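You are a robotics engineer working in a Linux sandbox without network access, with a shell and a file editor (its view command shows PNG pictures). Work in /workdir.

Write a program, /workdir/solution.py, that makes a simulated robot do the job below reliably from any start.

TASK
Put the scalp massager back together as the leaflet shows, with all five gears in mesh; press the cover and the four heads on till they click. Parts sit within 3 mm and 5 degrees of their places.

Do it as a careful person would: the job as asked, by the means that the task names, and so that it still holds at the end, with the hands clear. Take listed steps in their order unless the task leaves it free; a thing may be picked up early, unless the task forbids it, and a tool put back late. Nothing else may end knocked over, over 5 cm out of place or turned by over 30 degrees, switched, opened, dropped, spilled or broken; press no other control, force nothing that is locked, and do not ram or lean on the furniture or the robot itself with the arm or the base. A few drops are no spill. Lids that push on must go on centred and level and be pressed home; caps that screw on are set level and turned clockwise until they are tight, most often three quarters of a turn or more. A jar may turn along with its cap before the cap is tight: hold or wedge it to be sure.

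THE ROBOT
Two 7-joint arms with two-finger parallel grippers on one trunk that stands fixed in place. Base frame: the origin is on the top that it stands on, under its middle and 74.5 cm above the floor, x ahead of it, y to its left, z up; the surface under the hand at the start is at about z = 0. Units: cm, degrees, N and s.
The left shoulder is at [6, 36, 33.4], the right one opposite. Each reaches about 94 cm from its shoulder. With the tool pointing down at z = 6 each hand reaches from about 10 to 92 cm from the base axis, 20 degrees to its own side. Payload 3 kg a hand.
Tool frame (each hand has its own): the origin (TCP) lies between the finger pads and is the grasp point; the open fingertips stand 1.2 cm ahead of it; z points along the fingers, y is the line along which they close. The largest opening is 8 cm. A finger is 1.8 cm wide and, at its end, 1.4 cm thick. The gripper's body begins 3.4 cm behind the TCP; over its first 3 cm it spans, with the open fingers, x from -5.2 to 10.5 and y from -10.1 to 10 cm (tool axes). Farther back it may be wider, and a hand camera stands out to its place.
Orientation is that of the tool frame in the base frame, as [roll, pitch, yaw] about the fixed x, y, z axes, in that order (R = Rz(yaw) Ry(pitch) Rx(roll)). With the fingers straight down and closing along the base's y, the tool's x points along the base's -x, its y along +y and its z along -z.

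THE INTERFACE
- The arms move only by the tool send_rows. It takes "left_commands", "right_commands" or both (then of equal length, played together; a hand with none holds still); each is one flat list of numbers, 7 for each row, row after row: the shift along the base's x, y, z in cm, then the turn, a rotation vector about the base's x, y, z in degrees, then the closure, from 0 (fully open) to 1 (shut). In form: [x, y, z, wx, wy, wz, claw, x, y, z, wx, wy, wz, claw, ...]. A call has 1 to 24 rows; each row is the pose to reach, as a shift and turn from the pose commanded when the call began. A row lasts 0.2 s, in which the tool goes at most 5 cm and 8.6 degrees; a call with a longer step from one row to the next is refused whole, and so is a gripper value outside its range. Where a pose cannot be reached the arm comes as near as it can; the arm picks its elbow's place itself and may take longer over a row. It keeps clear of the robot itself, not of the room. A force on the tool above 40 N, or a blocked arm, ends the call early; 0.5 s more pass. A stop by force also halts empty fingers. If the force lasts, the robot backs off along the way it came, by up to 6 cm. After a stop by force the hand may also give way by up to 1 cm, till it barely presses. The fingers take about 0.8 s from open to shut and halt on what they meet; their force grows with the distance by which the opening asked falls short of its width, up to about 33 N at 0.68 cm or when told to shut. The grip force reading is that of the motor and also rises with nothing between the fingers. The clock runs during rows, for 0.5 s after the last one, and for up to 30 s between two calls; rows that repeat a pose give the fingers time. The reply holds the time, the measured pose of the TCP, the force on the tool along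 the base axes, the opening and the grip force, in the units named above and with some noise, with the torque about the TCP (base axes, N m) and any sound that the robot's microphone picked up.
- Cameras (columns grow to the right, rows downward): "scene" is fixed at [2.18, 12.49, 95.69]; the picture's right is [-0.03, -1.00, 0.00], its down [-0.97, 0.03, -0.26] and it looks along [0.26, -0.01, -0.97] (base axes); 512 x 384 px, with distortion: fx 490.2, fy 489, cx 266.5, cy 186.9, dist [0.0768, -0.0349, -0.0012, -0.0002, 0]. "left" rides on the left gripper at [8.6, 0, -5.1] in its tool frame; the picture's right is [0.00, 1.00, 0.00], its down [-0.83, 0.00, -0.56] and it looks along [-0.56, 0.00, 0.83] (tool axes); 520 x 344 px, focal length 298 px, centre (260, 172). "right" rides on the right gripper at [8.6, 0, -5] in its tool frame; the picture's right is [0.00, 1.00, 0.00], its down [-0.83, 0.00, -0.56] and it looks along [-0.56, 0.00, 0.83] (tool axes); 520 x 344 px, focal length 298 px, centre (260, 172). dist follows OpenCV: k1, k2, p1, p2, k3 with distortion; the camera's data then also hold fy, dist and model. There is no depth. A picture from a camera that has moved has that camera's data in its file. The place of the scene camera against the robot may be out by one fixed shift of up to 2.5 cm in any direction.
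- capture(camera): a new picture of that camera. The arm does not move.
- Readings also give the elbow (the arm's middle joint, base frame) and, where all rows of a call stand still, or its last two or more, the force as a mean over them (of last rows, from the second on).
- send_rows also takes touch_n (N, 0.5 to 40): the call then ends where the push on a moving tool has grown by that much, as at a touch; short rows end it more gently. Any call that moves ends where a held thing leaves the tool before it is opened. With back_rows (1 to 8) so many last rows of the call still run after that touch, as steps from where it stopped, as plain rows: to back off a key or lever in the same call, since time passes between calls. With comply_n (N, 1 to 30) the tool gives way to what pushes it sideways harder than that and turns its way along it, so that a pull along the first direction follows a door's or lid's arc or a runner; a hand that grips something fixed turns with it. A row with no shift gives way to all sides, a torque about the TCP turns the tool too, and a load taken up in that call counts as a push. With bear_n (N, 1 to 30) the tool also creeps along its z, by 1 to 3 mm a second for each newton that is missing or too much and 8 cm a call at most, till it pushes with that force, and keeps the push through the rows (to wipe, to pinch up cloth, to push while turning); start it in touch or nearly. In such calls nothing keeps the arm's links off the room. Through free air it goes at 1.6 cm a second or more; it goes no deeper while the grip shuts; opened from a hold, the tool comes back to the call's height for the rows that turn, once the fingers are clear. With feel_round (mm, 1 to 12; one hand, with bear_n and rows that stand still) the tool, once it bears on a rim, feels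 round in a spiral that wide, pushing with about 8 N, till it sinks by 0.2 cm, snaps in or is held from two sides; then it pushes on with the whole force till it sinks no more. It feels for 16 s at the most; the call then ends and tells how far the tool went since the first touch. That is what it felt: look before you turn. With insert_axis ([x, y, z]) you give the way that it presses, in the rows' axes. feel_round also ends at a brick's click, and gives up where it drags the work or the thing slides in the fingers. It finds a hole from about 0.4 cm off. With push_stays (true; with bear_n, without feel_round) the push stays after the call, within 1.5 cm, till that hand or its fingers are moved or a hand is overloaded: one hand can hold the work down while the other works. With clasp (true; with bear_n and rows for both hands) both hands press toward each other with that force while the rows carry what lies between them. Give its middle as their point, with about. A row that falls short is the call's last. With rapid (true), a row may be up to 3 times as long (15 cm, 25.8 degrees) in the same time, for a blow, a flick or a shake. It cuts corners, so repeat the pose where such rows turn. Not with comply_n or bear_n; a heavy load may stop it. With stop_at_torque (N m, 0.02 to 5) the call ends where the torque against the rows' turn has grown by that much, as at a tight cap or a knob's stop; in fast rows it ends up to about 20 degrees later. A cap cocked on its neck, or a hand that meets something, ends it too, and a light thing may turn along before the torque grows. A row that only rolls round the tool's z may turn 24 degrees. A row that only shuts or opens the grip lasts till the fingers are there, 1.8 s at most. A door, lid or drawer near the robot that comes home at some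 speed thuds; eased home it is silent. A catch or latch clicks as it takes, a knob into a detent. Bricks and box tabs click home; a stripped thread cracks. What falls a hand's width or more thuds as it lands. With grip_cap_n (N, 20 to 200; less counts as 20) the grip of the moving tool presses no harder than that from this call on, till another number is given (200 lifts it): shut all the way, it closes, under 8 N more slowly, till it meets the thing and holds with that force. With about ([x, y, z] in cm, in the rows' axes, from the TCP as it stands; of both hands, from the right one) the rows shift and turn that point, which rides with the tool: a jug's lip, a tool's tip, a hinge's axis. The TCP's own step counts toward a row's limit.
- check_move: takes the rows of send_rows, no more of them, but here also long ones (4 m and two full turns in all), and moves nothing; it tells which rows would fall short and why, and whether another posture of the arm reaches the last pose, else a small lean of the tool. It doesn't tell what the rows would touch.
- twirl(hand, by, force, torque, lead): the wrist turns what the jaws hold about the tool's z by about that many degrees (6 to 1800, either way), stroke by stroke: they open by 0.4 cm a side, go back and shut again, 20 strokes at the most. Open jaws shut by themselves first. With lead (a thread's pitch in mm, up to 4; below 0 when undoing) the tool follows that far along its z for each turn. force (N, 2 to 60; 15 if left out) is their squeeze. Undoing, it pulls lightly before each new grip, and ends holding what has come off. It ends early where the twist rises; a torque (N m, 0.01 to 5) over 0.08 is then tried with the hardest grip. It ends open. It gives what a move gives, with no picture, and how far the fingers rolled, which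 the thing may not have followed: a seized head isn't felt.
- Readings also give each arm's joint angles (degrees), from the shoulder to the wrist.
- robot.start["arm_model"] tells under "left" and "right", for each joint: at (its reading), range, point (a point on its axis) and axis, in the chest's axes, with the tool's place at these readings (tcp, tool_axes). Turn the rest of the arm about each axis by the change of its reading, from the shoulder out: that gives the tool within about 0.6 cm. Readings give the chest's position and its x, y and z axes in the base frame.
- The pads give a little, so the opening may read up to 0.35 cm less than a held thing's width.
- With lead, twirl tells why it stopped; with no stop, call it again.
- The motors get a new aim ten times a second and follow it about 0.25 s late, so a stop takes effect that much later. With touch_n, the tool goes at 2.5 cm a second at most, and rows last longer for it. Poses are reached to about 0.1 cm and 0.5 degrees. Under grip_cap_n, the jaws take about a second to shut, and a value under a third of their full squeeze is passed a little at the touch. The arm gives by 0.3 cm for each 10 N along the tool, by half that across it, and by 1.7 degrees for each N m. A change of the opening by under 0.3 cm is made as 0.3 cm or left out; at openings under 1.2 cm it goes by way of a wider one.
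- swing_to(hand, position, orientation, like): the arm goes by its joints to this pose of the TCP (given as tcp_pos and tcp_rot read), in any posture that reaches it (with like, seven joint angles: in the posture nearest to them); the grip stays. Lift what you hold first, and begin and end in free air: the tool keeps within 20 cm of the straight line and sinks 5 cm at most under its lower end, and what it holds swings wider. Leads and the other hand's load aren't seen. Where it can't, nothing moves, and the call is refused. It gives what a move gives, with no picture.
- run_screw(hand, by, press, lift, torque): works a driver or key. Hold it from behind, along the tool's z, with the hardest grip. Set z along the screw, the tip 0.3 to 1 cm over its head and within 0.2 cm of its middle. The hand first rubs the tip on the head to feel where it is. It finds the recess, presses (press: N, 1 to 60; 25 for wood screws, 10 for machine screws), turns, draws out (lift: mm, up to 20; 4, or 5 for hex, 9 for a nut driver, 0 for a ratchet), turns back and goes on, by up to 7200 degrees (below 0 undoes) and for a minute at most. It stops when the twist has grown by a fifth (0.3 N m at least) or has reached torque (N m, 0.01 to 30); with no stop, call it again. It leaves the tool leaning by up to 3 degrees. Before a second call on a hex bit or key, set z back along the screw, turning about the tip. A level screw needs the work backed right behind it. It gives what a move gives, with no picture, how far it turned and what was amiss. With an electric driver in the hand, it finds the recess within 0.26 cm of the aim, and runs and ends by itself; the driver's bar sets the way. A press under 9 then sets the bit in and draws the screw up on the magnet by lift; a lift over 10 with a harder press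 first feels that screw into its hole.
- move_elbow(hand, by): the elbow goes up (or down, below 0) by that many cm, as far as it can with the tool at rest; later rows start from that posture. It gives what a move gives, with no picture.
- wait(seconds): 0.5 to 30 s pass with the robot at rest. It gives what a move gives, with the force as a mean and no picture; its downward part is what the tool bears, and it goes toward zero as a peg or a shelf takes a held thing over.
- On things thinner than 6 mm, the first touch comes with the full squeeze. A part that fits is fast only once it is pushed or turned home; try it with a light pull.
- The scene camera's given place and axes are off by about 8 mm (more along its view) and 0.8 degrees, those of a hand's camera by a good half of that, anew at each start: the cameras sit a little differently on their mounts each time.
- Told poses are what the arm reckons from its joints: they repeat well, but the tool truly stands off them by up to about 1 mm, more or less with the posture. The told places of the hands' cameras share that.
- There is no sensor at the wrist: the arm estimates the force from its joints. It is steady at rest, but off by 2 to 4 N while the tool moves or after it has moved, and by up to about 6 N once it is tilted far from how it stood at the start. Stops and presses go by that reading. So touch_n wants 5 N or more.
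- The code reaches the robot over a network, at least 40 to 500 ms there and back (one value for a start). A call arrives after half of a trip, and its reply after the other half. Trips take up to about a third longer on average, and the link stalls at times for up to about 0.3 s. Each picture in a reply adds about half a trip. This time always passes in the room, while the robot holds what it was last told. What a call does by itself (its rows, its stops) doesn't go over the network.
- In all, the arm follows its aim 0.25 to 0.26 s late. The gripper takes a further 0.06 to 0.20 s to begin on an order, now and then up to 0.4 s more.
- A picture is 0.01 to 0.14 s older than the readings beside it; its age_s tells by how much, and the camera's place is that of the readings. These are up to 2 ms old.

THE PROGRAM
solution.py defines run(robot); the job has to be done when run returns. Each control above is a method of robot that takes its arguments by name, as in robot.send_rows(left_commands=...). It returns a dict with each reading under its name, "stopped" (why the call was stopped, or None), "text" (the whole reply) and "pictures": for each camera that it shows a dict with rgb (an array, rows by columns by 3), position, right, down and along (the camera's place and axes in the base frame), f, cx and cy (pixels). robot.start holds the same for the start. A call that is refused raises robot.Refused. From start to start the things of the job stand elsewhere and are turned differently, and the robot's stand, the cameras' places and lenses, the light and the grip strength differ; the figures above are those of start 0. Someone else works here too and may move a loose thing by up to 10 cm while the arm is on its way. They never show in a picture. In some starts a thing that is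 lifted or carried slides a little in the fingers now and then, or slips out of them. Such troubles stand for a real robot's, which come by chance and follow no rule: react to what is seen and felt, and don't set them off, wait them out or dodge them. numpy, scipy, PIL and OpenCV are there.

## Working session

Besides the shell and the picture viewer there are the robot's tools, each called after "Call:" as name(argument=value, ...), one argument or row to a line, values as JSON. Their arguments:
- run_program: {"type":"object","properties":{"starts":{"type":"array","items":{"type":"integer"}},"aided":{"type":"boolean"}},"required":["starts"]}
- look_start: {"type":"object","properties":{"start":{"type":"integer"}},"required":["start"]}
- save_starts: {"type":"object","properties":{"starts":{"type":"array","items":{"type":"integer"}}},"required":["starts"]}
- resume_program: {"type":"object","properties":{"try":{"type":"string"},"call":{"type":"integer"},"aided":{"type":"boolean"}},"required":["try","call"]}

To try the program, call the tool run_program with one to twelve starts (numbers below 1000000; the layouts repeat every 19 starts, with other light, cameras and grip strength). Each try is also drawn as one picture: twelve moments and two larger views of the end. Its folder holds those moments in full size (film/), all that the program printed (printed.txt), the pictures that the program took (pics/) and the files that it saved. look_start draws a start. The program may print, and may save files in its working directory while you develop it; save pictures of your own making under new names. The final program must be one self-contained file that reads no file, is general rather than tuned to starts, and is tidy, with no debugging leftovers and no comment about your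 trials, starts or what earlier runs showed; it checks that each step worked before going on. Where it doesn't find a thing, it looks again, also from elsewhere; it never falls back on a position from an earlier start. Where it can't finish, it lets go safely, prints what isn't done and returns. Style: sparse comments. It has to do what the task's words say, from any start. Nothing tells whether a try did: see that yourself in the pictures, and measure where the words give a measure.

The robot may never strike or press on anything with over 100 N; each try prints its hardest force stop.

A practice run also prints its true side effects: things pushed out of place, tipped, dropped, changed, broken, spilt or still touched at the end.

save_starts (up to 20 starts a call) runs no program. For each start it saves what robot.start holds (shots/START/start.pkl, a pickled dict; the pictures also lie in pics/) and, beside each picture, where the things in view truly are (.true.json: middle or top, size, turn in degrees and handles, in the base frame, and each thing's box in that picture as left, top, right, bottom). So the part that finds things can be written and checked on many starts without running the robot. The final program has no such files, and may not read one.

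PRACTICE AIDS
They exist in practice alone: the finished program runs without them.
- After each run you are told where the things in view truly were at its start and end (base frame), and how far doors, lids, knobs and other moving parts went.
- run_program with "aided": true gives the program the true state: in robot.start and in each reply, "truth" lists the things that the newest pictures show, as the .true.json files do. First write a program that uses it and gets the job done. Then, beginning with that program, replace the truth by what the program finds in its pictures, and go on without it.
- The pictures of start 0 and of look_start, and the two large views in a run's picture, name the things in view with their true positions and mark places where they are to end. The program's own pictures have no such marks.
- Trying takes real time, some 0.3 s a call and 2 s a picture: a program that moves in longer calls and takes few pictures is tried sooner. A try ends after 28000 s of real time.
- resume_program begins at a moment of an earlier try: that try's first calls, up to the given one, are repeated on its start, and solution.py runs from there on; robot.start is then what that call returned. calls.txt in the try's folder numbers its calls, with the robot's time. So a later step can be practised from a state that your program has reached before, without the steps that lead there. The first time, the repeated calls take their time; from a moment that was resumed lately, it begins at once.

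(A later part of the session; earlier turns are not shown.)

```bash
cd /workdir && wc -l core.py hand.py job.py dbg.py && cat build.sh && cat job.py
```

```text
  583 core.py
  132 hand.py
  662 job.py
   25 dbg.py
 1402 total
#!/bin/bash
cd /workdir
if [ "$1" = final ]; then cat core.py hand.py job.py | grep -v '#DBG' > solution.py; else cat core.py hand.py job.py dbg.py $2 > solution.py; fi
python3 -m py_compile solution.py && wc -l solution.py
# ---------------------------------------------------------------- what is where

STEPS = [(MOTOR, 0), *((SHAFT, k) for k in range(4)), (TOP, 0), *((PRONGS, k) for k in range(4))]
LOOKOUTS = [(22, 15, 0), (25, 27, 10), (25, 2, -10), (34, 15, 0)]


def standing(T):
    return tilt_of(T) < 6 and abs(T[2, 3] - BOARD) < 0.35


def standoff(tool):
    """The pose from which the hand goes in along its fingers."""
    return tool @ pose(z=-np.clip((TRAVEL - tool[2, 3]) / -tool[2, 2], 7, 11))


class Bench:
    """What the robot has seen of the housing, the parts and the leaflet."""

    def __init__(self):
        self.housing = None
        self.leaflet = None
        self.loose = []     # kind and pose of what lies about
        self.fitted = {}    # by step: the pose, in the housing's frame, of what is in place
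        self.phase = 0.0    # the yaw at which a shaft gear meshes
        self.spots = []     # places where parts have stood on the board
        self.doubted = []   # places that need a closer look than the first

    @property
    def todo(self):
        return [step for step in STEPS if step not in self.fitted]

    @property
    def wanted(self):
        return self.todo[0][0]

    @property
    def covered(self):
        return (TOP, 0) in self.fitted

    @property
    def mark(self):
        return LID if self.covered else OPENING

    def missing(self, kind):
        return sum(k is kind for k, _ in self.todo) - sum(k is kind for k, _ in self.loose)

    def seat(self, kind, corner):
        place = PITCH * heading(45 + 90 * corner)[:2]
        return {MOTOR: pose(z=FLOOR, yaw=15 - self.phase), SHAFT: pose(*place, FLOOR, self.phase),
                TOP: pose(z=RIM), PRONGS: pose(*place, RIM + 0.65)}[kind]

    def built(self, housing, without=None):
        """The gears and heads that stand in and on the housing."""
        return [(step[0].shape, housing @ seat) for step, seat in self.fitted.items() if step not in (without, (TOP, 0))]

    def known(self, without=None):
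        return [(CLOSED if self.covered else HOLLOW, self.housing), *self.built(self.housing),
                *((kind.shape, T) for kind, T in self.loose if T is not without)]

    def obstacles(self, without=None):
        fixed = [SIDES, DECK + (RIM + 0.32) * UP, LID.points] if self.covered else [SIDES, DECK + FLOOR * UP, PINS]
        return np.vstack([apply(self.housing, np.vstack(fixed)), *(apply(T, shape.points) for shape, T in self.known(without)[1:])])

    def clearance(self, tool, width, obstacles, floor=BOARD):
        """How far the hand keeps from the obstacles; below zero if it meets the floor or the leaflet."""
        shape = gripper(round(width, 1))
        corners = np.vstack([*shape.clouds, WRIST])
        ahead, _, up = apply(inv(self.leaflet), np.vstack([apply(T, corners) for T in (tool, standoff(tool))])).T
        if up.min() + BOARD < floor + 0.15 or (ahead - 0.3 * up)[up < 29].max() > -1:
            return -1.0
        local = apply(inv(tool), obstacles)
        return shape.gap(local[local[:, 2] < 2.7])

    def in_front(self, point):
        return self.leaflet is None or apply(inv(self.leaflet), np.append(point[:2], 0))[0] < 0

    def find_housing(self, view):
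        places = view.blobs(BODY, BOARD) + (view.blobs(TOP, BOARD + RIM) if self.covered else [])
        starts = [(pose(*place, BOARD), 0) for place in places if self.in_front(place)]
        before = pose() if self.housing is None else self.housing
        best, found = BODY.match - 0.1 * self.covered, None
        for T, credit in starts + [(before, 0.15)] * (self.housing is not None):
            T, score = view.locate(CLOSED if self.covered else HOUSING, T, 4, 90)
            if score + credit > best:
                best, found = score + credit, T
        log('   find_housing', found is not None and vec(found), round(best, 2))  #DBG
        if found is None:
            return False
        self.housing = pose(*found[:3, 3], yaw_of(before) + wrap(yaw_of(found) - yaw_of(before), 90))
        self.track_housing(view)
        return True

    def track_housing(self, view, blockers=()):
        T, score = view.locate(self.mark, self.housing, 1.0, 0, [*self.built(self.housing), *blockers])
        log('   housing', vec(T), round(score, 2))  #DBG
        seen = score > (0.35 if self.covered else 0.6)
        if seen:
            self.housing = T
        return seen

    def find_parts(self, views):
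        """Adds what stands upright on the board; gives the places and kinds of patches that stay unexplained."""
        blockers, odd = [(HOUSING, self.housing), *self.built(self.housing)], []
        doubted = [(self.housing, 11.5), *((P, 2.5) for P in self.doubted)] if len(views) < 2 else []
        for kind, view in product((MOTOR, SHAFT, TOP, PRONGS), views):
            places = filter(self.in_front, view.blobs(kind, BOARD)) if self.missing(kind) else []
            finds = [view.locate(kind.shape, pose(*place, BOARD), 1 + 0.3 * kind.radius, kind.period, blockers) for place in places]
            if len(views) > 1:
                finds = [refine(views, kind.shape, T, LEVEL, blockers) for T, _ in finds]
            for T, score in sorted(finds, key=lambda find: -find[1]):
                if any(distance(T, P) < radius for P, radius in [(self.housing, 6), *((P, 2.4) for _, P in self.loose)]):
                    continue
                if score > kind.match + 0.1 * (len(views) > 1) and self.missing(kind) and all(distance(T, P) > radius for P, radius in doubted):
                    self.loose.append((kind, T))
                    self.spots.append(T[:2, 3])
                else:
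                    odd.append((kind, T))
                log('      part', kind.name, T[:2, 3].round(1), round(score, 2), len(views), bool(self.loose) and self.loose[-1][1] is T)  #DBG
        return odd

    def find_stray(self, views, kind, place):
        ticks = np.linspace(-7.2, 7.2, 3 if kind is TOP else 4)
        span = 0.55 * (ticks[1] - ticks[0])
        tiles = []
        for point in box(ticks, ticks, [0]) + apply(inv(self.housing), place) * [1, 1, 0]:
            out = np.abs(point).max()
            heights = [RIM + 0.3 * kind.radius + 1.3 * self.covered] * bool(out - span < 4) + [1.4] * bool(out + span > 6.5)
            tiles += [(apply(self.housing, point + z * UP), span) for z in heights]
        seats = [self.housing @ pose(z=0.5) @ self.seat(*step) for step in self.todo if step[0] is kind]
        log_stray(self, views, kind, place)  #DBG
        T = find_stray(views, kind, tiles, seats, self.known())
        if T is None or not self.in_front(T[:3, 3]):
            return False
        if standing(T):
            T, _ = refine(views, kind.shape, pose(*T[:2, 3], BOARD, yaw_of(T)), LEVEL, self.known())
        self.loose.append((kind, T))
        return True

    def sits(self, views, step):
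        """Checks by sight that a part is in its place, and notes how it is turned."""
        kind, seat = step[0], self.seat(*step)
        blockers = self.built(self.housing, step) + ([] if kind.catch else [(HOLLOW, self.housing)])
        finds = [view.locate(kind.shape, self.housing @ seat, 0.6, kind.period, blockers) for view in views]
        T, score = refine(views, kind.shape, max(finds, key=lambda find: find[1])[0], (0.5, 0.5, 0.3, 3, 3, 10), blockers)
        off = inv(self.housing @ seat) @ T
        log('   inspect', vec(off), round(score, 2), kind.name, step[1])  #DBG
        if score < max(kind.match, 0.3) or norm(off[:3, 3]) > 0.4 or tilt_of(off) > 5:
            return False
        turn = wrap(yaw_of(off), kind.period)
        self.fitted[step] = seat @ pose(yaw=turn)
        self.phase += {MOTOR: -turn, SHAFT: turn}.get(kind, 0)
        return not kind.catch or abs(turn) < 5

    def unseated(self, views, steps):
        """Those of the parts that the views do not show in their places."""
        if not [view for view in views if self.track_housing(view)]:
            raise Setback("the housing is not where it was")
        return [step for step in steps if not self.sits(views, step)]


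# ---------------------------------------------------------------- the job

@dataclass
class Grasp:
    tool: np.ndarray
    width: float
    cost: float
    opening: float = 0


def on_board(kind, T):
    """The shift that lays a part so turned on the board at the origin."""
    points = apply(T, kind.shape.points)
    return pose(*-points.mean(0)[:2], BOARD + 0.05 - points[:, 2].min())


def wide_open(kind, held, width):
    """The opening that lets a part go; one that is not upright needs room to turn."""
    return max(width + 1, 2 * min(kind.radius, 1.8) + 1.2 if lean_of(held) > 45 else 0)


def releases(kind, held, opening):
    """Tool poses that have the held part on or just over the board at the origin, the most upright first."""
    righting = turn_of(swing((DOWN @ held)[:3, 2], UP))
    corners = np.vstack([*gripper(round(opening, 1)).clouds, WRIST])
    for lean in np.arange(min(norm(righting), MOST_LEAN), -1e-6, -4):
        tool = rigid([0, 0, 0], lean * righting / (norm(righting) + 1e-9)) @ DOWN
        tool = on_board(kind, tool @ held) @ tool
        lift = max(0, BOARD + 0.2 - apply(tool, corners)[:, 2].min())
        if lift < 0.8:
            yield pose(z=lift) @ tool


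@lru_cache
def ways_to_hold(kind):
    """Grasps in the part's frame, each with the least tilt at which it can set the part down."""
    ways = [Grasp(pose(z=z) @ pitched(a) @ pose(z=back) @ DOWN, width, 0.2 * rank + 0.2 * back)
            for rank, (z, width) in enumerate(kind.holds) for a in range(-180, 180, 6) for back in (0, 0.4, 0.8)]
    if not kind.catch:
        ways += [Grasp(pose(2.05, 0, 0.33) @ pitched(90) @ pose(yaw=a) @ DOWN, 0.65, 0.5) for a in (-90, 90)]
    found = []
    for way in ways:
        jaws, held = gripper(round(way.width + 0.3, 1)), inv(way.tool)
        if min(jaws.gap(apply(held, kind.shape.points)), kind.shape.gap(apply(way.tool, jaws.points))) > 0.05:
            tilts = (tilt_of(tool @ held) for tool in releases(kind, held, wide_open(kind, held, way.width)))
            found.append((way, next(tilts, 180)))
    return found


def any_grasps(kind, part, most_tilt):
    """Ways to take a part however it lies, after which it can be set down with no more than that tilt."""
    spins = part @ np.array([pose(yaw=a) for a in range(0, 360, 10)])
    for way, tilt in ways_to_hold(kind):
        for tool in spins @ way.tool if tilt <= most_tilt else []:
            if abs(tool[2, 1]) < 0.45 and lean_of(tool) < MOST_LEAN:
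                yield Grasp(tool, way.width, way.cost + 0.005 * lean_of(tool) + np.interp(tilt, (25, 65, 180), (0, 1, 2.2)))


class Job:
    def __init__(self, robot):
        self.hands = [Hand(robot, "right"), Hand(robot, "left")]
        self.hand = self.hands[0]
        self.bench = Bench()
        self.trouble = None     # where the hand was at the last setback
        self.failed = []        # tool poses of grasps that came to nothing

    # ---- arms

    def clear_the_view(self):
        for hand in self.hands[::-1]:
            hand.rise(36)
            hand.move(upright([32, 58 if hand.side == "left" else 15, 36], 0))

    def use(self, hand):
        """Parks the other hand."""
        if hand is self.hand:
            return
        self.hand.rise(TRAVEL)
        gate = upright([40, 36, 30], 0)
        if hand.side == "left":
            self.hand.go(upright([28, 0, 28], 0))
            self.hand.go(upright([32, -25, 35], 0))
            self.hand = hand
            hand.go(gate)
        else:
            self.hand.go(gate)
            self.hand.go(upright([32, 58, 35], 0))
            self.hand = hand

    # ---- looking

    def lookouts(self):
        hand = self.hand
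        goals = [upright([x, y, 28], yaw) for x, y, yaw in LOOKOUTS]
        hand.rise(TRAVEL)
        if not any(map(hand.reaches, goals)):
            hand.swing_to(goals[0])
        for goal in goals:
            if hand.visit(goal):
                view = hand.look()
                if hand.kind:
                    view.blockers.append((hand.kind.shape, view.tool @ hand.held))
                yield view

    def circle(self, place):
        """Up to three steep views of a place from different sides."""
        hand, views = self.hands[int(place[1, 3] > 33)], []
        self.use(hand)
        hand.closure = 0.0
        if hand.correction is None:
            self.calibrate()
        for yaw in (-25, 90, 205, 150, 30, 60, 0):
            goal = upright([*place[:2, 3], 17], -hand.sign * yaw, 18)
            if len(views) < 3 and self.bench.clearance(goal, 8, np.zeros((0, 3))) > 0 and hand.visit(goal):
                views.append(hand.look())
        return views

    def calibrate(self):
        hand, bench, views = self.hand, self.bench, []
        for yaw, aside in ((0, 3), (0, -3), (70, 0), (140, 0)):
            yaw *= -hand.sign
            hand.travel(upright([*(bench.housing[:2, 3] + aside * heading(yaw + 90)[:2]), TRAVEL], yaw))
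            view = hand.look()
            view.blockers += bench.built(bench.housing) + [(kind.shape, T) for kind, T in bench.loose]
            T = view.search(bench.mark, [pose(z=z) @ bench.housing for z in np.arange(-1.6, 1.7, 0.2)], 2)
            for _ in range(2):
                T, score = refine([view], bench.mark, T, (1, 1, 0.5, 0.5, 0.5, 10))
            if score < (0.4 if bench.covered else 0.6):
                raise Setback("the housing is not where it was")
            views.append((view, T))
        correction, housing, error = calibrate(views, bench.mark, pose(*T[:2, 3], BOARD, yaw_of(T)))
        log('cal', hand.side, vec(correction), vec(housing), round(error, 2))  #DBG
        if error > 0.9 or norm(correction[:3, 3]) > 2:
            raise Setback("the views of the housing do not agree")
        hand.correction, bench.housing = correction, housing

    def survey(self):
        """Finds the housing and the loose parts, and checks the gears that are in."""
        bench = self.bench
        self.use(self.hands[0])
        hand, found, odd = self.hand, False, []
        hand.closure, bench.loose = 0.0, []
        for view in self.lookouts():
            found = found or bench.find_housing(view)
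            if not found:
                continue
            if hand.correction is None:
                self.calibrate()
                view.correct(hand.correction)
            if bench.leaflet is None:
                bench.leaflet = view.white_wall(bench.housing, [(HOUSING, bench.housing)])
            odd += bench.find_parts([view])
            log('survey', vec(bench.housing), 'leaflet', vec(bench.leaflet), [(k.name[0], *T[:2, 3].round(1).tolist()) for k, T in bench.loose])  #DBG
< truncated lines 324-385 >
...aw_of(self.bench.housing @ seat)
        for turn in np.arange(0, 360, 7.5):
            tool = upright(part[:3, 3] + kind.grasp * UP, ideal + turn)
            mismatch = abs(wrap(turn, kind.period))
            if mismatch < 16:
                yield Grasp(tool, kind.width, mismatch * (0.3 if kind is TOP else 0.05) + 0.002 * abs(hand.yaw(tool) - stance))

    def choose(self, hand, grasps, obstacles, least_gap, floor=BOARD, tries=20):
        """The best grasp that is clear and within the hand's reach, or None."""
        clear = []
        for grasp in (grasp for grasp in grasps if hand.turns_to(grasp.tool)):
            gap = self.bench.clearance(grasp.tool, grasp.width + 0.7, obstacles, floor)
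            if gap > least_gap:
                grasp.opening = grasp.width + np.clip(2 * gap - 0.3, 0.7, 2)
                failures = sum(distance(grasp.tool, T) < 2 and angle_between(grasp.tool, T) < 35 for T in self.failed)
                clear.append((grasp.cost + 2 * failures - 2 * min(gap, 0.5) - 0.5 * min(gap, 2), gap, grasp))
        tried = []
        for cost, gap, grasp in sorted(clear, key=lambda choice: choice[0]):
            tool = grasp.tool
            if len(tried) < tries and all(angle_between(tool, T) > 12 for T in tried):
                tried.append(tool)
                self.use(hand)
                outward = unit((tool[:3, 3] - [6, 36 * hand.sign, 0]) * [1, 1, 0])
                if hand.reaches(standoff(tool), *(pose(*k * outward) @ tool for k in (-0.7, 0.7))):
                    log('   grasp', hand.side, len(clear), len(tried), 'gap', round(gap, 2), 'cost', round(cost, 2), 'w', grasp.width, 'yaw', round(hand.yaw(tool)), 'lean', round(lean_of(tool)), 'tier', least_gap)  #DBG
                    return grasp
        return None

    def plan(self, kind, seat):
        """A part, a grasp, and whether the part can go from there straight to its seat."""
        bench = self.bench
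        parts = [T for k, T in bench.loose if k is kind]
        in_the_way = [T for T in parts if norm(T[:2, 3] - bench.housing[:2, 3]) < 5.5]
        for part in sorted(in_the_way or parts, key=lambda T: (standing(T), -round(T[2, 3]), distance(T, bench.housing))):
            obstacles = bench.obstacles(part)
            floor = min(BOARD, apply(part, kind.shape.points)[:, 2].min() + 0.2) - 0.12
            for hand in self.hands if standing(part) else []:
                if grasp := self.choose(hand, self.direct_grasps(hand, kind, part, seat), obstacles, 0.08, floor):
                    return part, grasp, True
            demands = [*product(self.hands, ((kind.topples, 0.25), (180, 0.08))), (self.hands[0], (180, -0.3))]
            for hand, (most_tilt, least_gap) in demands:
                if grasp := self.choose(hand, any_grasps(kind, part, most_tilt), obstacles, least_gap, floor):
                    return part, grasp, False
        raise Setback(f"neither hand can get at a {kind.name}" if parts else f"no {kind.name} is to be seen")

    def fetch(self, kind, part, grasp, direct):
        hand, bench = self.hand, self.bench
        if hand.correction is None:
            self.calibrate()
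        log(kind.name, hand.side, vec(part), direct)  #DBG
        tool, blockers = grasp.tool, bench.known(part)
        bench.loose = [(k, T) for k, T in bench.loose if T is not part]
        bench.doubted.append(part)
        self.failed.append(tool)
        hand.closure = 1 - grasp.opening / 8
        hand.travel(standoff(tool))
        slack = LEVEL if standing(part) else (0.1, 0.1, 0.1, 2, 2, 10)
        for span, back in ((1.0, 2.6), (0.5, 0)):
            view = hand.look()
            if view.shows(kind.shape, part, blockers):
                found, score = view.locate(kind.shape, part, span, kind.period, blockers, slack)
                log('   found', vec(found), round(score, 2), 'moved', vec(inv(part) @ found))  #DBG
                if score < kind.match:
                    raise Setback(f"the {kind.name} is not where it was")
                tool = swing(part[:3, 2], found[:3, 2], found[:3, 3]) @ pose(*(found - part)[:3, 3]) @ tool
                part = found
            lag = np.zeros(3) if back else (hand.aim - view.tool)[:3, 3]
            if not hand.move(pose(*lag) @ tool @ pose(z=-back), 0.5, touch_n=8) and (direct or back):
                raise Setback(f"the fingers met something on their way to the {kind.name}")
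        before = hand.tool
        hand.grip(0)
        if not grasp.width - (0.37 if direct else 0.8) < hand.width < grasp.width + (0.15 if direct else 0.5) or hand.width < 0.3:
            hand.grip(grasp.opening)
            hand.move(standoff(hand.aim))
            raise Setback(f"the fingers did not close on the {kind.name}")
        bench.doubted = [T for T in bench.doubted if distance(T, part) > 4]
        self.failed.pop()
        offset = inv(before) @ part
        hand.kind = kind
        hand.held = DOWN @ pose(-offset[0, 3], 0, -offset[2, 3], yaw_of(DOWN @ offset)) if direct else offset
        if direct and (view := hand.look()).shows(kind.shape, part, blockers):
            self.sight_held(view)

    # ---- putting it aside

    def free_spots(self, kind):
        bench = self.bench
        spots = np.array(bench.spots)
        spots = np.unique(((spots[:, None] + spots) / 2).reshape(-1, 2).round(), axis=0)
        away = norm(spots - bench.housing[:2, 3], axis=1) - kind.radius
        room = np.min([norm(spots - T[:2, 3], axis=1) - k.radius for k, T in [(BODY, bench.housing), *bench.loose]], axis=0)
        merit = np.minimum(room - kind.radius, 5) - 0.3 * np.abs(away - 15) - 2 * np.maximum(10.5 - away, 0)
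        best = []
        for spot in spots[np.argsort(-merit)]:
            if len(best) < 4 and all(norm(spot - other) > 3 for other in best):
                best.append(spot)
        return best

    def can_retake(self, part, obstacles):
        """Whether a part that is let go like this stands up, or falls so that it can be stood up next time."""
        kind = self.hand.kind
        if tilt_of(part) < kind.topples:
            return True
        fallen = pose(yaw=azimuth_of(part)) @ pitched(kind.lying)
        fallen = pose(*part[:2, 3]) @ on_board(kind, fallen) @ fallen
        square = (grasp for grasp in any_grasps(kind, fallen, kind.topples) if abs(grasp.tool[2, 1]) < 0.05)
        return self.choose(self.hand, square, obstacles, 0.6, tries=3) is not None

    def rest(self, opening):
        """A tool pose that has the held part on a free spot, as upright as the hand allows."""
        hand, bench, kind = self.hand, self.bench, self.hand.kind
        obstacles, spots = bench.obstacles(), self.free_spots(kind)
        plain = on_board(kind, DOWN @ hand.held) @ DOWN
        tools = [(tilt_of(tool @ hand.held), tool) for tool in releases(kind, hand.held, opening)]
        tools.sort(key=lambda way: way[0] if way[0] < kind.topples + 5 else 180 + abs(way[0] - kind.lying))
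        stands = any(tilt < kind.topples for tilt, _ in tools)
        best = hand.yaw(hand.aim) if stands else -200 * hand.sign - azimuth_of(DOWN @ hand.held)
        yaws = sorted(-hand.sign * np.arange(0, 211, 30), key=lambda yaw: abs(wrap(yaw - best)))
        for (_, tool), spot, yaw in product(tools, spots, yaws):
            tool = pose(*spot, 0, yaw) @ tool
            if (bench.clearance(tool, opening, obstacles) > 0.3 and hand.reaches(standoff(tool), tool)
                    and self.can_retake(tool @ hand.held, obstacles)):
                return tool
        return pose(*spots[0], 0, yaws[0]) @ plain

    def set_down(self):
        hand = self.hand
        if hand.aim[2, 3] < TRAVEL - 1:
            hand.move(standoff(hand.aim), 1.0)
        opening = wide_open(hand.kind, hand.held, hand.width)
        tool = self.rest(opening)
        part = tool @ hand.held
        log('   set down', vec(part), 'tilt', round(tilt_of(part)), 'lean', round(lean_of(tool)), 'yaw', round(hand.yaw(tool)), 'w', hand.width)  #DBG
        hand.travel(standoff(tool))
        if hand.move(tool @ pose(z=-1.5), 0.5, touch_n=10):
            hand.move(tool, 0.3, touch_n=6)
        hand.grip(opening)
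        hand.move(standoff(hand.aim), 1.0)
        self.trouble = part
        if tilt_of(part) > 30:
            self.bench.doubted.append(pose(*part[:2, 3], BOARD))

    # ---- fitting it

    def over_seat(self, seat, height):
        """The tool's pose that has the held part that high over the seat."""
        hand = self.hand
        target = pose(z=height) @ self.bench.housing @ seat
        stance = self.stance(hand, hand.kind, seat)
        off = stance + np.clip(hand.yaw(hand.aim) - stance, -3, 3) - yaw_of(target @ inv(hand.held) @ DOWN)
        return target @ pose(yaw=off - wrap(off, hand.kind.period)) @ inv(hand.held)

    def hover(self, seat, height, tolerance):
        """Lines the held part up over its seat by sight; gives the tool's true pose there."""
        hand = self.hand
        lag = np.zeros(3)
        for _ in range(4):
            hand.go(pose(*lag) @ self.over_seat(seat, height), 2.5)
            view = hand.look()
            self.sight_held(view)
            if not self.bench.track_housing(view, [(hand.kind.shape, view.tool @ hand.held)]):
                raise Setback("the housing is not where it was")
            tool, goal = view.tool, self.over_seat(seat, height)
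            gap = self.bench.clearance(self.over_seat(seat, 0), hand.width + 0.6, self.bench.obstacles())
            log('   hover', round(height, 1), 'off', vec(pose(*-goal[:3, 3]) @ tool @ inv(goal) @ pose(*goal[:3, 3])), 'gap', round(gap, 2))  #DBG
            if gap < -0.3 or lean_of(goal) > 12:
                raise Setback(f"the {hand.kind.name} has turned too far in the fingers")
            if distance(goal, tool) < tolerance and angle_between(goal, tool) < 8 * tolerance:
                return tool
            lag = (hand.aim - tool)[:3, 3]
        raise Setback(f"the {hand.kind.name} could not be lined up")

    def wiggle(self, radius):
        """Circles under a light push, so that a part that stands on an edge finds its way."""
        hand = self.hand
        twist = 0 if hand.kind is PRONGS else 1.5 if hand.kind is TOP else 6
        hand.send([pose(*radius * np.sin(np.pi * t) * heading(900 * t)[:2], -0.3) @ hand.aim @ pose(yaw=twist * np.sin(4 * np.pi * t))
                   for t in np.linspace(0, 1, 22)], pushing=True)

    def lower(self, kind, seat):
        """Brings the held part down over its pin or pegs, as far as it goes without force."""
        hand = self.hand
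        tool = self.hover(seat, kind.sighting, 0.25)
        goal = self.over_seat(seat, 0)
        home = hand.tool[2, 3] + goal[2, 3] - tool[2, 3]
        hand.go(pose(*(hand.aim - tool)[:3, 3]) @ pose(z=kind.entry + 0.2) @ goal, 0.5)
        for radius in (0.12, 0.2, 0.3, 0):
            hand.move(pose(z=home - 0.4 - hand.aim[2, 3]) @ hand.aim, 0.15, touch_n=6, pushing=True)
            log('   down', round(hand.tool[2, 3] - home, 2))  #DBG
            if hand.snapped or hand.tool[2, 3] - home < kind.catch + 0.22:
                return
            if radius:
                self.wiggle(radius)
        raise Setback(f"the {kind.name} does not go down")

    def press(self):
        hand = self.hand
        rest = hand.force
        for _ in range(25):
            push = hand.force - rest
            if hand.snapped or push[2] > 33:
                break
            hand.send([pose(*np.clip(0.01 * push[:2], -0.06, 0.06), -0.16) @ hand.aim] * 3, pushing=True)
        log('   press', push.round(1), hand.snapped, hand.tool[:3, 3].round(2))  #DBG
        if not hand.snapped:
            raise Setback(f"the {hand.kind.name} did not click")
        if push[2] < 30:
            hand.send([pose(z=-0.15) @ hand.aim] * 3, pushing=True)

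    def insert(self, step):
        hand, bench = self.hand, self.bench
        kind, seat = step[0], bench.seat(*step)
        hand.snapped = False
        hand.rise(self.over_seat(seat, kind.height + 2)[2, 3])
        self.hover(seat, kind.height + 2, 0.6)
        self.lower(kind, seat)
        if kind.catch:
            self.press()
            bench.fitted[step] = seat
        hand.kind = None
        hand.move(pose(*(hand.tool - hand.aim)[:3, 3]) @ hand.aim, pushing=True)
        hand.grip(kind.width + 0.6)
        hand.rise(TRAVEL)
        view = hand.look()
        if not bench.track_housing(view, [] if kind.catch else [(kind.shape, bench.housing @ seat)]):
            raise Setback("the housing is not where it was")
        if not bench.sits([view], step) and not kind.catch:
            raise Setback(f"the {kind.name} does not sit on its pin")

    # ---- the whole

    def advance(self):
        """Fits the next part, or only puts it where it can be taken well; tells which."""
        bench = self.bench
        step = bench.todo[0]
        kind = step[0]
        if kind is TOP and any(k is TOP and standing(T) for k, T in bench.loose):
            if self.check_gears(self.circle(bench.housing)):
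                raise Setback("a gear has left its pin")
        part, grasp, direct = self.plan(kind, bench.seat(*step))
        self.fetch(kind, part, grasp, direct)
        if direct:
            self.insert(step)
        else:
            self.set_down()
        return direct

    def empty_the_hand(self):
        if self.hand.kind:
            next((view for view in self.lookouts() if self.bench.find_housing(view)), None)
            self.set_down()

    def assemble(self):
        bench = self.bench
        known, fruitless, most = False, 0, 0
        while bench.todo and fruitless < 10:
            try:
                if not known:
                    self.empty_the_hand()
                    self.survey()
                known = self.advance()
            except (Setback, self.hand.robot.Refused) as setback:
                print(f"Trying again: {setback}.")
                known, self.trouble = False, self.hand.tool
            fruitless = 0 if len(bench.fitted) > most else fruitless + 1
            most = max(most, len(bench.fitted))

    def finish(self):
        """Lets go, takes a last look and withdraws; gives the steps that are not done."""
        bench = self.bench
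        undone = bench.todo
        try:
            self.empty_the_hand()
            self.use(self.hands[0])
            if not undone:
                undone = bench.unseated(self.circle(bench.housing), [step for step in STEPS if step[0].catch])
            self.hand.travel(upright([24, 10, 34], 0))
        except (Setback, self.hand.robot.Refused) as setback:
            print(f"Stopped: {setback}.")
        return undone


def run(robot):
    job = Job(robot)
    job.clear_the_view()
    job.assemble()
    undone = job.finish()
    print("Not in place: " + ", ".join(kind.name for kind, _ in undone) if undone else "The massager is assembled.")
```

```bash
cd /workdir && ls runs/031* && tail -n 60 runs/031_start34/printed.txt
```

```text
runs/031_start30:
001_lookouts.pkl
002_calibrate.pkl
003_calibrate.pkl
004_calibrate.pkl
005_calibrate.pkl
006_fetch.pkl
007_fetch.pkl
008_fetch.pkl
009_hover.pkl
010_hover.pkl
011_insert.pkl
012_fetch.pkl
013_fetch.pkl
014_fetch.pkl
015_hover.pkl
016_hover.pkl
017_insert.pkl
018_fetch.pkl
019_fetch.pkl
020_fetch.pkl
021_lookouts.pkl
022_lookouts.pkl
023_lookouts.pkl
024_circle.pkl
025_circle.pkl
026_circle.pkl
027_fetch.pkl
028_fetch.pkl
029_fetch.pkl
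030_hover.pkl
031_hover.pkl
032_insert.pkl
033_fetch.pkl
034_fetch.pkl
035_fetch.pkl
036_lookouts.pkl
037_lookouts.pkl
038_lookouts.pkl
039_circle.pkl
040_circle.pkl
041_circle.pkl
042_fetch.pkl
043_fetch.pkl
044_lookouts.pkl
045_lookouts.pkl
046_lookouts.pkl
047_circle.pkl
048_circle.pkl
049_circle.pkl
050_fetch.pkl
051_fetch.pkl
052_fetch.pkl
053_hover.pkl
054_hover.pkl
055_insert.pkl
056_fetch.pkl
057_fetch.pkl
058_fetch.pkl
059_hover.pkl
060_hover.pkl
061_insert.pkl
062_circle.pkl
063_circle.pkl
064_circle.pkl
065_fetch.pkl
066_fetch.pkl
067_fetch.pkl
068_lookouts.pkl
069_lookouts.pkl
070_lookouts.pkl
071_circle.pkl
072_circle.pkl
073_circle.pkl
074_fetch.pkl
075_fetch.pkl
076_lookouts.pkl
077_circle.pkl
078_circle.pkl
079_circle.pkl
080_fetch.pkl
081_fetch.pkl
082_fetch.pkl
083_hover.pkl
084_hover.pkl
085_insert.pkl
086_fetch.pkl
087_fetch.pkl
088_fetch.pkl
089_lookouts.pkl
090_fetch.pkl
091_fetch.pkl
092_fetch.pkl
093_hover.pkl
094_hover.pkl
095_insert.pkl
096_fetch.pkl
097_fetch.pkl
098_fetch.pkl
099_lookouts.pkl
100_lookouts.pkl
101_lookouts.pkl
102_circle.pkl
103_circle.pkl
104_circle.pkl
105_fetch.pkl
106_fetch.pkl
107_lookouts.pkl
108_lookouts.pkl
109_lookouts.pkl
110_circle.pkl
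111_circle.pkl
112_circle.pkl
113_fetch.pkl
114_fetch.pkl
115_lookouts.pkl
116_lookouts.pkl
117_lookouts.pkl
118_circle.pkl
119_circle.pkl
120_circle.pkl
121_circle.pkl
122_circle.pkl
123_circle.pkl
124_fetch.pkl
125_fetch.pkl
126_lookouts.pkl
127_fetch.pkl
128_fetch.pkl
129_fetch.pkl
130_hover.pkl
131_hover.pkl
132_hover.pkl
133_insert.pkl
134_fetch.pkl
135_fetch.pkl
136_fetch.pkl
137_hover.pkl
138_hover.pkl
139_insert.pkl
140_fetch.pkl
141_fetch.pkl
142_fetch.pkl
143_lookouts.pkl
144_fetch.pkl
145_fetch.pkl
146_fetch.pkl
147_hover.pkl
148_hover.pkl
149_insert.pkl
150_circle.pkl
151_circle.pkl
152_circle.pkl
calls.txt
film
film.png
log.txt
pics
printed.txt
solution.py
stray_041_6_39.pkl
stray_073_4_71.pkl
stray_123_2_121.pkl

runs/031_start34:
001_lookouts.pkl
002_calibrate.pkl
003_calibrate.pkl
004_calibrate.pkl
005_calibrate.pkl
006_fetch.pkl
007_fetch.pkl
008_fetch.pkl
009_lookouts.pkl
010_lookouts.pkl
011_lookouts.pkl
012_lookouts.pkl
013_circle.pkl
014_circle.pkl
015_circle.pkl
016_fetch.pkl
017_fetch.pkl
018_fetch.pkl
019_hover.pkl
020_hover.pkl
021_insert.pkl
022_fetch.pkl
023_fetch.pkl
024_fetch.pkl
025_hover.pkl
026_hover.pkl
027_insert.pkl
028_fetch.pkl
029_fetch.pkl
030_fetch.pkl
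031_hover.pkl
032_hover.pkl
033_hover.pkl
034_insert.pkl
035_fetch.pkl
036_fetch.pkl
037_fetch.pkl
038_hover.pkl
039_hover.pkl
040_insert.pkl
041_fetch.pkl
042_fetch.pkl
043_fetch.pkl
044_lookouts.pkl
045_lookouts.pkl
046_lookouts.pkl
047_lookouts.pkl
048_circle.pkl
049_circle.pkl
050_circle.pkl
051_circle.pkl
052_circle.pkl
053_circle.pkl
054_fetch.pkl
055_fetch.pkl
056_fetch.pkl
057_lookouts.pkl
058_lookouts.pkl
059_lookouts.pkl
060_lookouts.pkl
061_circle.pkl
062_circle.pkl
063_circle.pkl
064_fetch.pkl
065_fetch.pkl
066_lookouts.pkl
067_circle.pkl
068_circle.pkl
069_circle.pkl
070_fetch.pkl
071_fetch.pkl
072_fetch.pkl
073_hover.pkl
074_hover.pkl
075_insert.pkl
076_fetch.pkl
077_fetch.pkl
078_fetch.pkl
079_hover.pkl
080_hover.pkl
081_insert.pkl
082_fetch.pkl
083_fetch.pkl
084_fetch.pkl
085_lookouts.pkl
086_lookouts.pkl
087_lookouts.pkl
088_lookouts.pkl
089_circle.pkl
090_circle.pkl
091_circle.pkl
092_fetch.pkl
093_fetch.pkl
094_lookouts.pkl
095_lookouts.pkl
096_lookouts.pkl
097_lookouts.pkl
098_circle.pkl
099_circle.pkl
100_circle.pkl
101_circle.pkl
102_circle.pkl
103_circle.pkl
104_fetch.pkl
105_fetch.pkl
106_lookouts.pkl
107_lookouts.pkl
108_lookouts.pkl
109_lookouts.pkl
110_circle.pkl
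111_circle.pkl
112_circle.pkl
113_fetch.pkl
114_fetch.pkl
115_fetch.pkl
116_hover.pkl
117_hover.pkl
118_insert.pkl
119_fetch.pkl
120_fetch.pkl
121_fetch.pkl
122_lookouts.pkl
123_lookouts.pkl
124_lookouts.pkl
125_lookouts.pkl
126_circle.pkl
127_circle.pkl
128_circle.pkl
129_fetch.pkl
130_fetch.pkl
131_lookouts.pkl
132_fetch.pkl
133_fetch.pkl
134_fetch.pkl
135_hover.pkl
136_hover.pkl
137_insert.pkl
138_fetch.pkl
139_fetch.pkl
140_fetch.pkl
141_hover.pkl
142_hover.pkl
143_insert.pkl
144_circle.pkl
145_circle.pkl
146_circle.pkl
calls.txt
film
film.png
log.txt
pics
printed.txt
solution.py
stray_063_4_61.pkl
stray_091_2_89.pkl
stray_103_2_101.pkl
stray_128_1_126.pkl

runs/031_start35:
001_lookouts.pkl
002_calibrate.pkl
003_calibrate.pkl
004_calibrate.pkl
005_calibrate.pkl
006_fetch.pkl
007_fetch.pkl
008_fetch.pkl
009_lookouts.pkl
010_lookouts.pkl
011_lookouts.pkl
012_circle.pkl
013_circle.pkl
014_circle.pkl
015_fetch.pkl
016_fetch.pkl
017_fetch.pkl
018_hover.pkl
019_hover.pkl
020_insert.pkl
021_fetch.pkl
022_fetch.pkl
023_fetch.pkl
024_hover.pkl
025_hover.pkl
026_insert.pkl
027_fetch.pkl
028_fetch.pkl
029_lookouts.pkl
030_circle.pkl
031_circle.pkl
032_circle.pkl
033_fetch.pkl
034_fetch.pkl
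035_fetch.pkl
036_hover.pkl
037_hover.pkl
038_insert.pkl
039_fetch.pkl
040_fetch.pkl
041_fetch.pkl
042_lookouts.pkl
043_lookouts.pkl
044_lookouts.pkl
045_circle.pkl
046_circle.pkl
047_circle.pkl
048_fetch.pkl
049_fetch.pkl
050_lookouts.pkl
051_lookouts.pkl
052_lookouts.pkl
053_circle.pkl
054_circle.pkl
055_circle.pkl
056_fetch.pkl
057_fetch.pkl
058_lookouts.pkl
059_lookouts.pkl
060_lookouts.pkl
061_circle.pkl
062_circle.pkl
063_circle.pkl
064_circle.pkl
065_circle.pkl
066_circle.pkl
067_fetch.pkl
068_fetch.pkl
069_lookouts.pkl
070_circle.pkl
071_circle.pkl
072_circle.pkl
073_fetch.pkl
074_lookouts.pkl
075_lookouts.pkl
076_lookouts.pkl
077_circle.pkl
078_circle.pkl
079_circle.pkl
080_circle.pkl
081_circle.pkl
082_circle.pkl
083_fetch.pkl
084_fetch.pkl
085_lookouts.pkl
086_lookouts.pkl
087_lookouts.pkl
088_circle.pkl
089_circle.pkl
090_circle.pkl
091_fetch.pkl
092_lookouts.pkl
093_lookouts.pkl
094_lookouts.pkl
095_circle.pkl
096_circle.pkl
097_circle.pkl
098_circle.pkl
099_circle.pkl
100_circle.pkl
101_fetch.pkl
102_fetch.pkl
103_lookouts.pkl
104_lookouts.pkl
105_lookouts.pkl
106_circle.pkl
107_circle.pkl
108_circle.pkl
109_fetch.pkl
110_fetch.pkl
111_fetch.pkl
112_hover.pkl
113_hover.pkl
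114_insert.pkl
115_fetch.pkl
116_fetch.pkl
117_fetch.pkl
118_hover.pkl
119_hover.pkl
120_insert.pkl
121_circle.pkl
122_circle.pkl
123_circle.pkl
124_fetch.pkl
125_fetch.pkl
126_fetch.pkl
127_lookouts.pkl
128_lookouts.pkl
129_lookouts.pkl
130_circle.pkl
131_circle.pkl
132_circle.pkl
133_fetch.pkl
134_fetch.pkl
135_lookouts.pkl
136_circle.pkl
137_circle.pkl
138_circle.pkl
139_fetch.pkl
140_fetch.pkl
141_fetch.pkl
142_hover.pkl
143_hover.pkl
144_insert.pkl
145_fetch.pkl
146_fetch.pkl
147_fetch.pkl
148_lookouts.pkl
149_lookouts.pkl
150_lookouts.pkl
151_circle.pkl
152_circle.pkl
153_circle.pkl
154_fetch.pkl
155_fetch.pkl
156_lookouts.pkl
157_fetch.pkl
158_fetch.pkl
159_fetch.pkl
160_hover.pkl
161_hover.pkl
162_insert.pkl
163_fetch.pkl
164_fetch.pkl
165_fetch.pkl
166_hover.pkl
167_hover.pkl
168_hover.pkl
169_insert.pkl
170_fetch.pkl
171_fetch.pkl
172_fetch.pkl
173_lookouts.pkl
174_lookouts.pkl
175_lookouts.pkl
176_circle.pkl
177_circle.pkl
178_circle.pkl
179_fetch.pkl
180_fetch.pkl
181_lookouts.pkl
182_fetch.pkl
183_fetch.pkl
184_fetch.pkl
185_hover.pkl
186_hover.pkl
187_insert.pkl
188_fetch.pkl
189_fetch.pkl
190_fetch.pkl
191_hover.pkl
192_hover.pkl
193_insert.pkl
194_circle.pkl
195_circle.pkl
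196_circle.pkl
calls.txt
film
film.png
log.txt
pics
printed.txt
solution.py
stray_047_5_45.pkl
stray_047_6_45.pkl
stray_055_5_53.pkl
stray_055_6_53.pkl
stray_066_6_61.pkl
stray_066_6_64.pkl
stray_082_6_80.pkl
stray_100_6_98.pkl
stray_132_4_130.pkl
stray_153_3_151.pkl

runs/031_start36:
001_lookouts.pkl
002_calibrate.pkl
003_calibrate.pkl
004_calibrate.pkl
005_calibrate.pkl
006_fetch.pkl
007_fetch.pkl
008_fetch.pkl
009_hover.pkl
010_hover.pkl
011_insert.pkl
012_fetch.pkl
013_fetch.pkl
014_fetch.pkl
015_lookouts.pkl
016_lookouts.pkl
017_lookouts.pkl
018_circle.pkl
019_circle.pkl
020_circle.pkl
021_fetch.pkl
022_fetch.pkl
023_lookouts.pkl
024_circle.pkl
025_circle.pkl
026_circle.pkl
027_fetch.pkl
028_fetch.pkl
029_fetch.pkl
030_hover.pkl
031_hover.pkl
032_insert.pkl
033_fetch.pkl
034_fetch.pkl
035_fetch.pkl
036_hover.pkl
037_hover.pkl
038_insert.pkl
039_fetch.pkl
040_fetch.pkl
041_fetch.pkl
042_lookouts.pkl
043_lookouts.pkl
044_lookouts.pkl
045_circle.pkl
046_circle.pkl
047_circle.pkl
048_fetch.pkl
049_fetch.pkl
050_fetch.pkl
051_hover.pkl
052_hover.pkl
053_insert.pkl
054_circle.pkl
055_circle.pkl
056_circle.pkl
057_fetch.pkl
058_fetch.pkl
059_fetch.pkl
060_lookouts.pkl
061_lookouts.pkl
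062_lookouts.pkl
063_circle.pkl
064_circle.pkl
065_circle.pkl
066_fetch.pkl
067_fetch.pkl
068_lookouts.pkl
069_circle.pkl
070_circle.pkl
071_circle.pkl
072_fetch.pkl
073_fetch.pkl
074_fetch.pkl
075_hover.pkl
076_hover.pkl
077_insert.pkl
078_fetch.pkl
079_fetch.pkl
080_fetch.pkl
081_lookouts.pkl
082_lookouts.pkl
083_lookouts.pkl
084_circle.pkl
085_circle.pkl
086_circle.pkl
087_fetch.pkl
088_fetch.pkl
089_lookouts.pkl
090_fetch.pkl
091_fetch.pkl
092_fetch.pkl
093_hover.pkl
094_hover.pkl
095_insert.pkl
096_fetch.pkl
097_fetch.pkl
098_fetch.pkl
099_hover.pkl
100_hover.pkl
101_insert.pkl
102_fetch.pkl
103_fetch.pkl
104_fetch.pkl
105_lookouts.pkl
106_lookouts.pkl
107_lookouts.pkl
108_circle.pkl
109_circle.pkl
110_circle.pkl
111_circle.pkl
112_circle.pkl
113_circle.pkl
114_fetch.pkl
115_fetch.pkl
116_lookouts.pkl
117_fetch.pkl
118_fetch.pkl
119_fetch.pkl
120_hover.pkl
121_hover.pkl
122_insert.pkl
123_fetch.pkl
124_fetch.pkl
125_fetch.pkl
126_hover.pkl
127_hover.pkl
128_insert.pkl
129_circle.pkl
130_circle.pkl
131_circle.pkl
calls.txt
film
film.png
log.txt
pics
printed.txt
solution.py
stray_020_8_18.pkl
stray_065_4_63.pkl
stray_086_3_84.pkl
stray_110_1_108.pkl
stray_113_1_111.pkl

runs/031_start37:
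001_lookouts.pkl
002_calibrate.pkl
003_calibrate.pkl
004_calibrate.pkl
005_calibrate.pkl
006_fetch.pkl
007_fetch.pkl
008_fetch.pkl
009_hover.pkl
010_hover.pkl
011_insert.pkl
012_fetch.pkl
013_fetch.pkl
014_lookouts.pkl
015_lookouts.pkl
016_lookouts.pkl
017_circle.pkl
018_circle.pkl
019_circle.pkl
020_fetch.pkl
021_fetch.pkl
022_fetch.pkl
023_hover.pkl
024_hover.pkl
025_insert.pkl
026_fetch.pkl
027_fetch.pkl
028_fetch.pkl
029_lookouts.pkl
030_lookouts.pkl
031_lookouts.pkl
032_circle.pkl
033_circle.pkl
034_circle.pkl
035_fetch.pkl
036_fetch.pkl
037_lookouts.pkl
038_circle.pkl
039_circle.pkl
040_circle.pkl
041_fetch.pkl
042_fetch.pkl
043_fetch.pkl
044_hover.pkl
045_hover.pkl
046_insert.pkl
047_fetch.pkl
048_fetch.pkl
049_fetch.pkl
050_hover.pkl
051_hover.pkl
052_hover.pkl
053_insert.pkl
054_fetch.pkl
055_fetch.pkl
056_fetch.pkl
057_lookouts.pkl
058_lookouts.pkl
059_lookouts.pkl
060_circle.pkl
061_circle.pkl
062_circle.pkl
063_circle.pkl
064_circle.pkl
065_circle.pkl
066_fetch.pkl
067_fetch.pkl
068_fetch.pkl
069_lookouts.pkl
070_lookouts.pkl
071_lookouts.pkl
072_circle.pkl
073_circle.pkl
074_circle.pkl
075_fetch.pkl
076_fetch.pkl
077_lookouts.pkl
078_circle.pkl
079_circle.pkl
080_circle.pkl
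081_fetch.pkl
082_fetch.pkl
083_fetch.pkl
084_hover.pkl
085_hover.pkl
086_insert.pkl
087_fetch.pkl
088_fetch.pkl
089_fetch.pkl
090_hover.pkl
091_hover.pkl
092_insert.pkl
093_fetch.pkl
094_fetch.pkl
095_fetch.pkl
096_lookouts.pkl
097_lookouts.pkl
098_lookouts.pkl
099_circle.pkl
100_circle.pkl
101_circle.pkl
102_fetch.pkl
103_fetch.pkl
104_lookouts.pkl
105_fetch.pkl
106_fetch.pkl
107_fetch.pkl
108_hover.pkl
109_hover.pkl
110_insert.pkl
111_fetch.pkl
112_fetch.pkl
113_fetch.pkl
114_hover.pkl
115_hover.pkl
116_insert.pkl
117_fetch.pkl
118_fetch.pkl
119_fetch.pkl
120_lookouts.pkl
121_fetch.pkl
122_fetch.pkl
123_fetch.pkl
124_hover.pkl
125_hover.pkl
126_insert.pkl
127_circle.pkl
128_circle.pkl
129_circle.pkl
calls.txt
film
film.png
log.txt
pics
printed.txt
solution.py
stray_034_7_32.pkl
stray_074_4_72.pkl
stray_101_2_99.pkl
Trying again: INJECTED motor gear 0 at 7.3.
Trying again: INJECTED shaft gear 4 at 0.0.
Trying again: INJECTED cover 5 at 8.7.
Trying again: INJECTED head 7 at 5.5.
Trying again: INJECTED head 8 at 5.0.
Not in place: head
```

```bash
cd /workdir && sed -n 322,388p job.py
```

```text
        self.search(bench.wanted, views, odd)

    def check_gears(self, views):
        """Takes gears that have left their pins off the record and notes any that has fallen onto one."""
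        bench = self.bench
        were_in = list(bench.fitted)
        out = bench.unseated(views, were_in + [step for step in bench.todo if bench.missing(step[0]) and not step[0].catch])
        return [bench.fitted.pop(step) for step in out if step in were_in]

    def search(self, kind, views, odd):
        """Looks closely for parts that have fallen over or lie in, on or behind the housing."""
        bench = self.bench
        odd += bench.find_parts(views)
        last = bench.housing if self.trouble is None else self.trouble
        places = [bench.housing]
        beside = [bench.housing @ pose(yaw=a) @ pose(8.5) for a in range(0, 360, 90)]
        for group in ([last], bench.doubted, [T for k, T in odd if k is kind] + beside):
            for T in sorted(group, key=lambda T: distance(T, last)):
                if all(norm(T[:2, 3] - P[:2, 3]) > 6 for P in places):
                    places.append(T)
        for place in [*sorted(places[:2], key=lambda T: distance(T, last)), *places[2:9]]:
            if bench.missing(kind):
                close = views if place is bench.housing else self.circle(place)
                while len(close) > 1 and bench.missing(kind) and bench.find_stray(close, kind, place[:3, 3]):
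                    pass

    def sight_held(self, view):
        """Follows the part in the fingers: it may have turned, sunk or tilted."""
        hand = self.hand
        kind, before = hand.kind, view.tool @ hand.held
        turns = np.arange(-kind.period / 2, kind.period / 2, 5)
        best = -1.0
        for depths, slack, doubt in (([0], LEVEL, 0), ([-0.15, -0.4, -0.7], (0.5, 0.5, 0.5, 0, 0, 10), 0.05), ([0, -0.3], FREE, 0.12)):
            T = view.search(kind.shape, [before @ pose(z=z, yaw=a) for a in turns for z in depths], 0.5)
            for _ in range(2):
                T, score = refine([view], kind.shape, T, slack)
            if score - doubt > best:
                best, found = score - doubt, T
        log('   held', vec(DOWN @ inv(view.tool) @ found), round(best, 2), 'w', hand.width)  #DBG
        if best < 0.8 * kind.match:
            raise Setback(f"the {kind.name} is not seen to sit well in the fingers")
        hand.held = inv(view.tool) @ found

    # ---- taking a part

    def stance(self, hand, kind, seat):
        """The tool's yaw at the seat: the fingers close across the line to the middle."""
        across = 0 if kind is TOP else 135 if kind is MOTOR else -hand.sign * np.degrees(np.arctan2(seat[1, 3], seat[0, 3])) % 180
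        return yaw_of(self.bench.housing) - hand.sign * across

    def direct_grasps(self, hand, kind, part, seat):
        """Ways to take a standing part so that it can be fitted at once."""
        stance = self.stance(hand, kind, seat)
        ideal = stance + yaw_of(part) - yaw_of(self.bench.housing @ seat)
        for turn in np.arange(0, 360, 7.5):
            tool = upright(part[:3, 3] + kind.grasp * UP, ideal + turn)
            mismatch = abs(wrap(turn, kind.period))
            if mismatch < 16:
                yield Grasp(tool, kind.width, mismatch * (0.3 if kind is TOP else 0.05) + 0.002 * abs(hand.yaw(tool) - stance))

    def choose(self, hand, grasps, obstacles, least_gap, floor=BOARD, tries=20):
        """The best grasp that is clear and within the hand's reach, or None."""
        clear = []
        for grasp in (grasp for grasp in grasps if hand.turns_to(grasp.tool)):
            gap = self.bench.clearance(grasp.tool, grasp.width + 0.7, obstacles, floor)
            if gap > least_gap:
                grasp.opening = grasp.width + np.clip(2 * gap - 0.3, 0.7, 2)
```

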